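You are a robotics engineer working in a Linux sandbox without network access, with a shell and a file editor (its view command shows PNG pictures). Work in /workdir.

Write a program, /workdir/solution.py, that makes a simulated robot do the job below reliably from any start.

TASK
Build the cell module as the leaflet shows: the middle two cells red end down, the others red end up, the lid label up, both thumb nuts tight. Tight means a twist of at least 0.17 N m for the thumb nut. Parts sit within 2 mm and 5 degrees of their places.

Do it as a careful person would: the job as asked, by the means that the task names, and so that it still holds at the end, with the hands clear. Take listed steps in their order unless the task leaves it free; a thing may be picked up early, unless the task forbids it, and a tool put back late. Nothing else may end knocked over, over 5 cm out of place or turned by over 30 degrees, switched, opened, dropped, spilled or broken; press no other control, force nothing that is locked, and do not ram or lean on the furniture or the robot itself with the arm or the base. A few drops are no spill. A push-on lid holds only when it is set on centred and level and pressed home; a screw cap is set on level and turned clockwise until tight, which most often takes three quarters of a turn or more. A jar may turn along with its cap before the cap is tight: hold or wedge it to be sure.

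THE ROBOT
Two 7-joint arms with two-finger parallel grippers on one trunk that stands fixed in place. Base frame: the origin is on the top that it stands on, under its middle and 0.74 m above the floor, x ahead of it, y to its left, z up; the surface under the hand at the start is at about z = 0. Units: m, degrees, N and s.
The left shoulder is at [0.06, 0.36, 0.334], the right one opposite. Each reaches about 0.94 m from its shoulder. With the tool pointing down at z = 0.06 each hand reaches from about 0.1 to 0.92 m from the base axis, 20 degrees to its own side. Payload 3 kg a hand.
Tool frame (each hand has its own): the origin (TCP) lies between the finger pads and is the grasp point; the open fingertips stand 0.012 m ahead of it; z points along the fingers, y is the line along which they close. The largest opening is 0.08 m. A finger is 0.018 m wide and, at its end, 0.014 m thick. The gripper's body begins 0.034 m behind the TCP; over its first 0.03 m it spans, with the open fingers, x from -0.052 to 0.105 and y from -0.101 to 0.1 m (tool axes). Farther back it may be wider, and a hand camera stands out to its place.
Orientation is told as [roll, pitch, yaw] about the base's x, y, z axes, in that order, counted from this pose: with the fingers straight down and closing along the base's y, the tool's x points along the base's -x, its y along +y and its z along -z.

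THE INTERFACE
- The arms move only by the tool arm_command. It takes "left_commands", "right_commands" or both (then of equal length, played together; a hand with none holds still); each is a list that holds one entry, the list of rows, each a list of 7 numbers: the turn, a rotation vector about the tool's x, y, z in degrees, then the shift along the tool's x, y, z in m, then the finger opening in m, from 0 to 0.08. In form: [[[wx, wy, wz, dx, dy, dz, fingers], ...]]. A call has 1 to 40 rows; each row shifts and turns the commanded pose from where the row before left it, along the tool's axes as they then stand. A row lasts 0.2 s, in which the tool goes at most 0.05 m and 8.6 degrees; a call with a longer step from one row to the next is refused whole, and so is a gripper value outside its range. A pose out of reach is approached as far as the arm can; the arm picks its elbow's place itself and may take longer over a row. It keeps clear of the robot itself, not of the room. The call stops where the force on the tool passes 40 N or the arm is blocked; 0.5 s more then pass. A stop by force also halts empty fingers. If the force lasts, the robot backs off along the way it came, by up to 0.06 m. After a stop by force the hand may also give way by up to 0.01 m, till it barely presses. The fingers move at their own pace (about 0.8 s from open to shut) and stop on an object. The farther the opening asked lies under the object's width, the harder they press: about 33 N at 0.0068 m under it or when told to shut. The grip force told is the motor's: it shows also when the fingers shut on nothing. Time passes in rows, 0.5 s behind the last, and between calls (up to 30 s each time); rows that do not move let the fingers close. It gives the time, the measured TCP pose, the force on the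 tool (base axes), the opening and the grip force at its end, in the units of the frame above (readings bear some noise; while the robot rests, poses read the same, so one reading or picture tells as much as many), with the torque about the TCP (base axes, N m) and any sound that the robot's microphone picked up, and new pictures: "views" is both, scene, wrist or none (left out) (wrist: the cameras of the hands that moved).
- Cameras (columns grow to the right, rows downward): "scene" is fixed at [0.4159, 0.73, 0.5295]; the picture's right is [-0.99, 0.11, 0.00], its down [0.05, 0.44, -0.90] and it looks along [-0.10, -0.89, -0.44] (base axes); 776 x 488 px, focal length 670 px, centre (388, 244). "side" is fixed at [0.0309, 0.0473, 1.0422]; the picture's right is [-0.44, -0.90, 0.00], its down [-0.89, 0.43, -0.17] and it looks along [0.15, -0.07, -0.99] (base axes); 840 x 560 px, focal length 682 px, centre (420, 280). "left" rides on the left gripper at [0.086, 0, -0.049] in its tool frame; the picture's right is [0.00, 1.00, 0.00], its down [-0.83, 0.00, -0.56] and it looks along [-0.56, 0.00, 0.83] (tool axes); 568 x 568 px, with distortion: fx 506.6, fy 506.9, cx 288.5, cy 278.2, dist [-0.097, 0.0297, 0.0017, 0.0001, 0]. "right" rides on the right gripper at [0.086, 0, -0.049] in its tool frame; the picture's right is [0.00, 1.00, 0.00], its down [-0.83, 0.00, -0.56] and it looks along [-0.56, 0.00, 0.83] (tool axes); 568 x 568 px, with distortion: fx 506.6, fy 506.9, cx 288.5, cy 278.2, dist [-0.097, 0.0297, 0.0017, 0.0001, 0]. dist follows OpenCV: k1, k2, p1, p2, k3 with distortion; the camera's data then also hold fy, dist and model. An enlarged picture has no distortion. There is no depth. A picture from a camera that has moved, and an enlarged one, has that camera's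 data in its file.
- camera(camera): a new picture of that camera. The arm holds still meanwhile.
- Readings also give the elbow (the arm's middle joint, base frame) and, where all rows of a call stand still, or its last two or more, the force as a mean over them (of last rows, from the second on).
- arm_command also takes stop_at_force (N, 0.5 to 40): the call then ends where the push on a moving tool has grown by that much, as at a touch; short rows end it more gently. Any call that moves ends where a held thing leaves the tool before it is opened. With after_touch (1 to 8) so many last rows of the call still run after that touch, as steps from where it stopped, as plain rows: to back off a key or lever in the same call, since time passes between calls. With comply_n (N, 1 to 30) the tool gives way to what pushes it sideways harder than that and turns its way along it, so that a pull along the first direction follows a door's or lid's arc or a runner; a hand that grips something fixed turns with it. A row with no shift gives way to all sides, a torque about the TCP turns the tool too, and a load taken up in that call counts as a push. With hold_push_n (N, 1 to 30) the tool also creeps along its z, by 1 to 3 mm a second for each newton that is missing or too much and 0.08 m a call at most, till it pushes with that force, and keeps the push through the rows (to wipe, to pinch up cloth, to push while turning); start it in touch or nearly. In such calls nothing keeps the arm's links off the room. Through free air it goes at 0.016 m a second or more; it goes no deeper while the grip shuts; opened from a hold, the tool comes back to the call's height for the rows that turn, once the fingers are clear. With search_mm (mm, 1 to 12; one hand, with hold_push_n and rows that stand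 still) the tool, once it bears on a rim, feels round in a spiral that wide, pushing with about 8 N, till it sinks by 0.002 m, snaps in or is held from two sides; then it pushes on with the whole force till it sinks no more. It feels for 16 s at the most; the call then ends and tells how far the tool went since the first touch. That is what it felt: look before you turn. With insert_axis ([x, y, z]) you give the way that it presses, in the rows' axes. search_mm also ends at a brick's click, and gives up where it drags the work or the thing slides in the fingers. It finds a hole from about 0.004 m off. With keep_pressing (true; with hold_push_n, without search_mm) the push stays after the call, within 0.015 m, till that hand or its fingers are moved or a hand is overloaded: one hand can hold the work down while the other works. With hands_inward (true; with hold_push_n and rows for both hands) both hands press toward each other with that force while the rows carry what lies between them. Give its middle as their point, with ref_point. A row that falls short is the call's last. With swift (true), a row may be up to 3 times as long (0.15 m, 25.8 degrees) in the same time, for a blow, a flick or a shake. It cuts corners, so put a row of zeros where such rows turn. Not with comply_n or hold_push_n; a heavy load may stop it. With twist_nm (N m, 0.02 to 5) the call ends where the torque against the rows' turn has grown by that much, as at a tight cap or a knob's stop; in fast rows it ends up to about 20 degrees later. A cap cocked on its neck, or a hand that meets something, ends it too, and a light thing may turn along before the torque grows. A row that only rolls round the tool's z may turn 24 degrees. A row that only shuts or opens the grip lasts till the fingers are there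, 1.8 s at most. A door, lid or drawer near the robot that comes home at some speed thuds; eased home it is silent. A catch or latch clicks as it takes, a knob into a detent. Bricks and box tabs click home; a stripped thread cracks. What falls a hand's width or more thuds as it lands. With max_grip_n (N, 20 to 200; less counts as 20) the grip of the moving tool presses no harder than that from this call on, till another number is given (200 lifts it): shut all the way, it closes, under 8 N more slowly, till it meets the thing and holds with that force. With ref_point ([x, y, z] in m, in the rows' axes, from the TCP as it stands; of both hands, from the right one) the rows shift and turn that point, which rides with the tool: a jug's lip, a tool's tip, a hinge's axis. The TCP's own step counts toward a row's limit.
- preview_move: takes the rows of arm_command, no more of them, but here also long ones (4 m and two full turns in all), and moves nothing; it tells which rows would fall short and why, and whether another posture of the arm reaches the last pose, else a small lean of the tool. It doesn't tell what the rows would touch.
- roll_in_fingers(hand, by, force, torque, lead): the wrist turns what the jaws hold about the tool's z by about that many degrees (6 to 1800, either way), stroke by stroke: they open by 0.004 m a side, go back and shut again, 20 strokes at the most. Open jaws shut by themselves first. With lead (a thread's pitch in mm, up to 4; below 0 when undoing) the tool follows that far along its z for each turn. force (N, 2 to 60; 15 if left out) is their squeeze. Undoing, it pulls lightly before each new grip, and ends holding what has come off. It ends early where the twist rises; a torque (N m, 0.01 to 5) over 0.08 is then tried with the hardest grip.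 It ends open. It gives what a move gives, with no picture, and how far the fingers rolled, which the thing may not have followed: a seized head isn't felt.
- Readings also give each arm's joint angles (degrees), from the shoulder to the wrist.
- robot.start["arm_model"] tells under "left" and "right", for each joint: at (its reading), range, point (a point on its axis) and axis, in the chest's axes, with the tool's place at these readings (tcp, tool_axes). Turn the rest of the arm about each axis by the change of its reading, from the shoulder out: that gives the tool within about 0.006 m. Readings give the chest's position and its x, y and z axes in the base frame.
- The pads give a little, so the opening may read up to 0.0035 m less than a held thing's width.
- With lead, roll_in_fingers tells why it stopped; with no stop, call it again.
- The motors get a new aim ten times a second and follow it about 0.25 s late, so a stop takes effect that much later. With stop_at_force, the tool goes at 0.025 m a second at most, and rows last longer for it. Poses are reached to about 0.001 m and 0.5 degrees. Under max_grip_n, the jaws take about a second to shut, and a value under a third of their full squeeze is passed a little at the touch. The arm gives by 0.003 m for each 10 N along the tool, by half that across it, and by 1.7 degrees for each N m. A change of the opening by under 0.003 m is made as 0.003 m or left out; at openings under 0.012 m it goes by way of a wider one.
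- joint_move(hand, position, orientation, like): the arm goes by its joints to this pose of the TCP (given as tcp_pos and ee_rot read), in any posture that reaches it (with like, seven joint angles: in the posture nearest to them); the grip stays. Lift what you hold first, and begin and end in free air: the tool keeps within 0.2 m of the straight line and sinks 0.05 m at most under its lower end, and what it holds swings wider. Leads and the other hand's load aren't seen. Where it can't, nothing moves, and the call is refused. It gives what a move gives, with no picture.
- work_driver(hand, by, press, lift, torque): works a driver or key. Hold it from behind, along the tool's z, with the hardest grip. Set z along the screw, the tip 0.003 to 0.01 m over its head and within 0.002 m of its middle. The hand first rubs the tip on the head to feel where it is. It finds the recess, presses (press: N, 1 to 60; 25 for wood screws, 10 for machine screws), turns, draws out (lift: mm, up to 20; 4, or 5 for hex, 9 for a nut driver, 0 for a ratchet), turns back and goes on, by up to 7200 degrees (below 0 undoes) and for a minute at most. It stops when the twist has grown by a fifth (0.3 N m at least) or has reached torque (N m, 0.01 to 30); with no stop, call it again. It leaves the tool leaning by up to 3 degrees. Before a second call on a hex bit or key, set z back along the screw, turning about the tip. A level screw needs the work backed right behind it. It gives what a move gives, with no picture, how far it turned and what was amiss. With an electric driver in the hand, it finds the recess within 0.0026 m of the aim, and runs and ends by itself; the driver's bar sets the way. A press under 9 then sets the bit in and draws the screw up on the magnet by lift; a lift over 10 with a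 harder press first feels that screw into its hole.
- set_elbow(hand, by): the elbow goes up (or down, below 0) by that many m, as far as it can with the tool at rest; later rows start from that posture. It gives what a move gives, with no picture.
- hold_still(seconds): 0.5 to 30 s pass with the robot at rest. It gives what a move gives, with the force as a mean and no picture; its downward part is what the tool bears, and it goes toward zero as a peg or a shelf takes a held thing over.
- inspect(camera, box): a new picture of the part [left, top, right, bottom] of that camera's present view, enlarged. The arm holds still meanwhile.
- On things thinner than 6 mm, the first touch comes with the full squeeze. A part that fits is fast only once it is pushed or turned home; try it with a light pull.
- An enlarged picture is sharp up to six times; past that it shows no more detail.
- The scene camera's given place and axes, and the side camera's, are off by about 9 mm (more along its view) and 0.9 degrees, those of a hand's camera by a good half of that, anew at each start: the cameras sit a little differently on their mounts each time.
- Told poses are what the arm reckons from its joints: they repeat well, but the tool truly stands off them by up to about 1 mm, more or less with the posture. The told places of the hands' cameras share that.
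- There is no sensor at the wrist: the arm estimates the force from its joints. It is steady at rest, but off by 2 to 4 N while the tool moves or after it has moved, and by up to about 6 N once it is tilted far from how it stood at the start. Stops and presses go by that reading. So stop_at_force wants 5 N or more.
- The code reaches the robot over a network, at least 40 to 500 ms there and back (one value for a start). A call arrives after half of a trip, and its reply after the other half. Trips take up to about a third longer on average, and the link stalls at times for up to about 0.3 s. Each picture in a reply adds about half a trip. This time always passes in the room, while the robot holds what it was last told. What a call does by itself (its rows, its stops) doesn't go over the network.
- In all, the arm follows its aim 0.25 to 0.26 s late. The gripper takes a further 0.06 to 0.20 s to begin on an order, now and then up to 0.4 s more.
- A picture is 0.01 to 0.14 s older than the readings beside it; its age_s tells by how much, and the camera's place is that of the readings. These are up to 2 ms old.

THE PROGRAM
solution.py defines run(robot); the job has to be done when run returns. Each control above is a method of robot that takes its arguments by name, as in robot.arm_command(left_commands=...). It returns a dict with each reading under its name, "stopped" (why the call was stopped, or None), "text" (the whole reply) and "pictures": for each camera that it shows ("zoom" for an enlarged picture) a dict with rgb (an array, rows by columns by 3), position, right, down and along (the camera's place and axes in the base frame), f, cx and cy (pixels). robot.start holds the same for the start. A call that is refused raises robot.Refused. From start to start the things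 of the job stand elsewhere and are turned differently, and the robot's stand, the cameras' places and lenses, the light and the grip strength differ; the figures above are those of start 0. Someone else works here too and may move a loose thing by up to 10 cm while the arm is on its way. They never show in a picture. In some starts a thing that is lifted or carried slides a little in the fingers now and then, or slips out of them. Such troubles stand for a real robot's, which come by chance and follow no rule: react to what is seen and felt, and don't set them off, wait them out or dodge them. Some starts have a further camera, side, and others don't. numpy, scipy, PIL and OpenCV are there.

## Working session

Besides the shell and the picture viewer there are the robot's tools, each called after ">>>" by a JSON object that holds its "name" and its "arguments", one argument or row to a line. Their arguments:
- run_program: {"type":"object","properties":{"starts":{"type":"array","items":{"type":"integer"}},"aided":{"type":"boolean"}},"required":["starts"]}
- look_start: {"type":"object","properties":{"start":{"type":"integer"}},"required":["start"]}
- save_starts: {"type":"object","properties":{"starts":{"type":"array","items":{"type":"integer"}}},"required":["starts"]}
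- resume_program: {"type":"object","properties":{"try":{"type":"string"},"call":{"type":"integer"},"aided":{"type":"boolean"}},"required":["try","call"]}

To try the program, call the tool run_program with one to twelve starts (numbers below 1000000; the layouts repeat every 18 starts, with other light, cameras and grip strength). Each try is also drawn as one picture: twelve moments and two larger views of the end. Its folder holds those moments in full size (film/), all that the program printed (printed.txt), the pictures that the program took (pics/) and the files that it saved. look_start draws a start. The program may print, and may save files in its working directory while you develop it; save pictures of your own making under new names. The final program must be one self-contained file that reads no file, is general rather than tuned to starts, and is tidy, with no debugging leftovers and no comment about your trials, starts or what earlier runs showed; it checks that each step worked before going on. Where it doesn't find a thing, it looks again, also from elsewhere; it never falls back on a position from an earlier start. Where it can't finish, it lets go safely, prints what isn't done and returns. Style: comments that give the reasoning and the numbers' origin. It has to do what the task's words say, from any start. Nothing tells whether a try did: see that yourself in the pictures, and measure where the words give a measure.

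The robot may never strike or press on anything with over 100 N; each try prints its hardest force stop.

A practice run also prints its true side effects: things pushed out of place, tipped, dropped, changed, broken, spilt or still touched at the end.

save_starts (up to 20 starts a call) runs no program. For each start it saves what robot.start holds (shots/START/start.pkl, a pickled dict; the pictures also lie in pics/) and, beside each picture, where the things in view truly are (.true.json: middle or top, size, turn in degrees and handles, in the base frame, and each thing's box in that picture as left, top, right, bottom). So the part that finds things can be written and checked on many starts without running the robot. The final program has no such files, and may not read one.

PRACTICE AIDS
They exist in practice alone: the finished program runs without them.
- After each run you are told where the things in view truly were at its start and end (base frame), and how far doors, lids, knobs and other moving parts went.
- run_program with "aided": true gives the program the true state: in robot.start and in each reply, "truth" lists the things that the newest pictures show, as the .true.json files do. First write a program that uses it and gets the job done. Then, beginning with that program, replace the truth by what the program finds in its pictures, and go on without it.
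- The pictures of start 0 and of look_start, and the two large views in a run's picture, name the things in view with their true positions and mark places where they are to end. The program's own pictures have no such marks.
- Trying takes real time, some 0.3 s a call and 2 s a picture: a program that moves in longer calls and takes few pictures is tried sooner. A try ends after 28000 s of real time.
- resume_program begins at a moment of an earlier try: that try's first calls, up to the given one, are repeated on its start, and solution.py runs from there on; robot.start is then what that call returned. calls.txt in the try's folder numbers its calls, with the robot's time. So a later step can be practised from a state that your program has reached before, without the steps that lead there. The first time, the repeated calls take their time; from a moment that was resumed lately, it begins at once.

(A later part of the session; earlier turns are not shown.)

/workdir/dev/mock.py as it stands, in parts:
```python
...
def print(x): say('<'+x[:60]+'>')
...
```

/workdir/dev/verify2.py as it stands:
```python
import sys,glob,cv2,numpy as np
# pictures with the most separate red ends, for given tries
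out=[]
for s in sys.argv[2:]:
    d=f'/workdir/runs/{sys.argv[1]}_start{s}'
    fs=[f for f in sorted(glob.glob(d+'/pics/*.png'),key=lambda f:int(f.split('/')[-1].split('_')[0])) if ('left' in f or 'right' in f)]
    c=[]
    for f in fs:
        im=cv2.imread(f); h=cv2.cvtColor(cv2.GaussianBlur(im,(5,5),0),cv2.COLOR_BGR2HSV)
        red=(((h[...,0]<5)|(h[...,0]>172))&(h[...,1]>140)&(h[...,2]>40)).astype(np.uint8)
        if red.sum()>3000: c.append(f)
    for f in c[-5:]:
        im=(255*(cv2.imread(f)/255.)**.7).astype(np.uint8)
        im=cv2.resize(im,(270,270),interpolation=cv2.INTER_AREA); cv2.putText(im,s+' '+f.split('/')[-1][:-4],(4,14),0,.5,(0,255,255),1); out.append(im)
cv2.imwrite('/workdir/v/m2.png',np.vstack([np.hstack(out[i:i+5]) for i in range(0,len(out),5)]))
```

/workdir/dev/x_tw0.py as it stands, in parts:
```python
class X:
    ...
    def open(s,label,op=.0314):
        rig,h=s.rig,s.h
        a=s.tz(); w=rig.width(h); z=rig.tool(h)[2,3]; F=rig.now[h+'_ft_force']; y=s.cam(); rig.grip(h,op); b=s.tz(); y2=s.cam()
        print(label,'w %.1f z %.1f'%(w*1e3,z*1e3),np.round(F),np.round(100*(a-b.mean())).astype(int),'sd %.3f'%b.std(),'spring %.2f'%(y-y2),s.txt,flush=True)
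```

View /workdir/v/m.png

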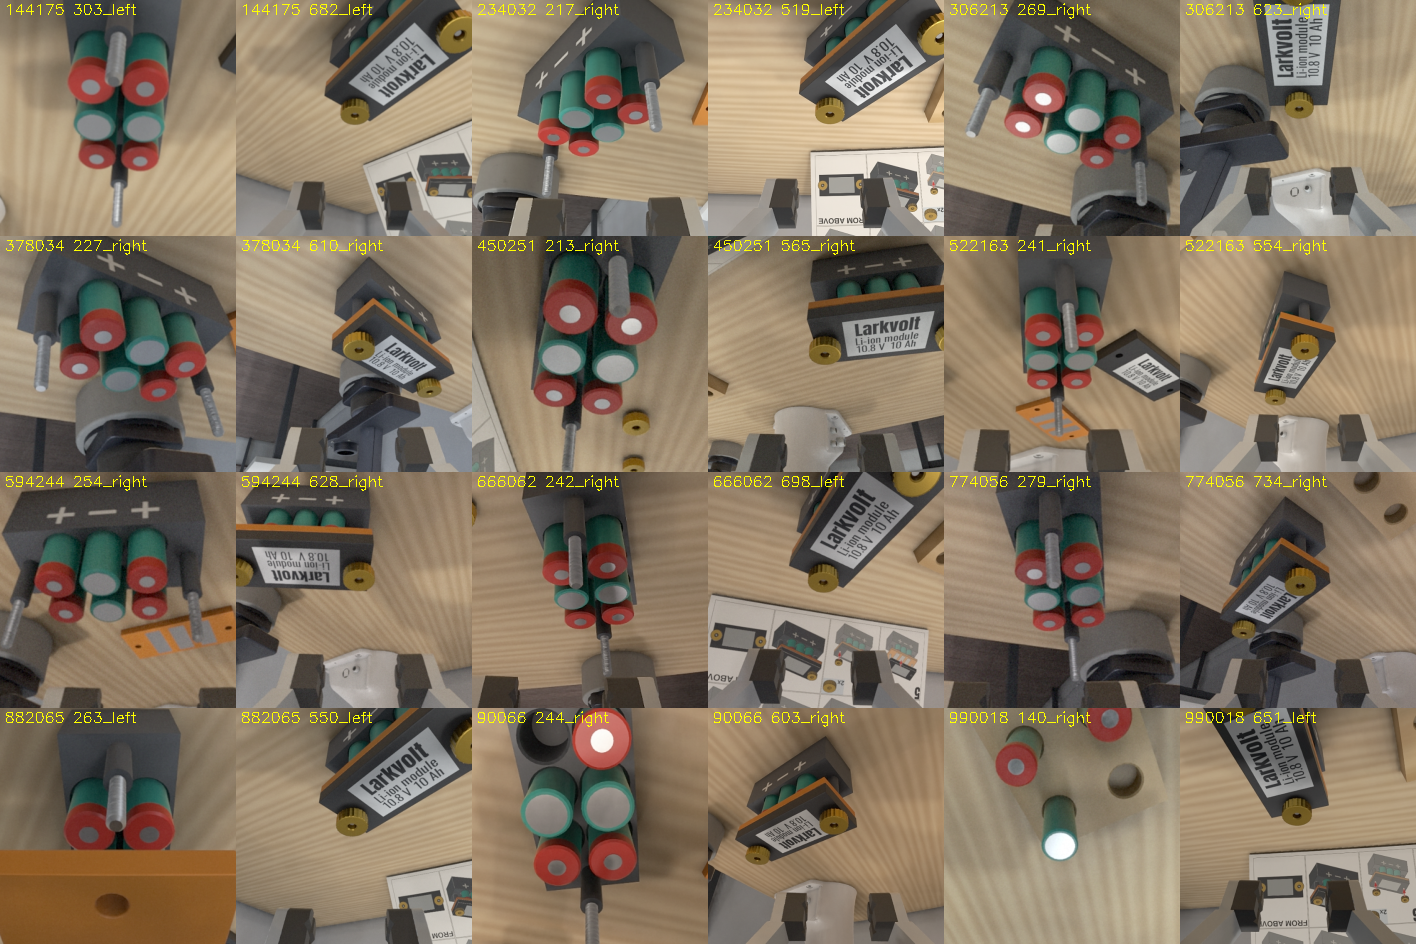

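```bash
cd /workdir; rm -f v/m2.png; python3 dev/verify2.py 049 882065 90066 990018; cat runs/049_*/printed.txt | grep -c -E "left the tool|not in the fingers"; grep -l -E "left the tool|not in the fingers" runs/049_*/printed.txt | wc -l
```

```text
9
6
```

View /workdir/v/m2.png

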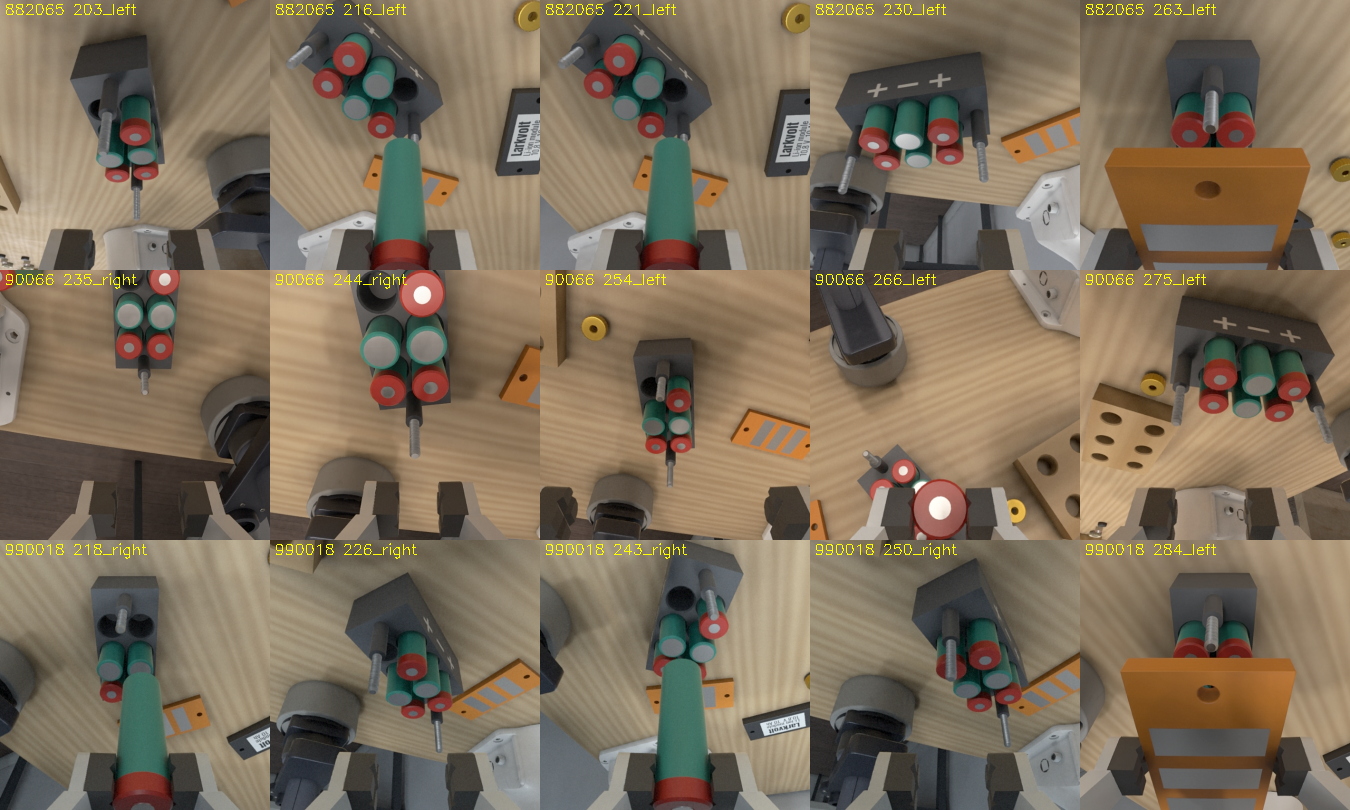

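```bash
cd /workdir && md5sum solution.py bak/solution_049.py && python3 -c "import ast;ast.parse(open('solution.py').read());print('parses')"
```

```text
1ae462faec6df8994271affe9706a0bd  solution.py
1ae462faec6df8994271affe9706a0bd  bak/solution_049.py
parses
```

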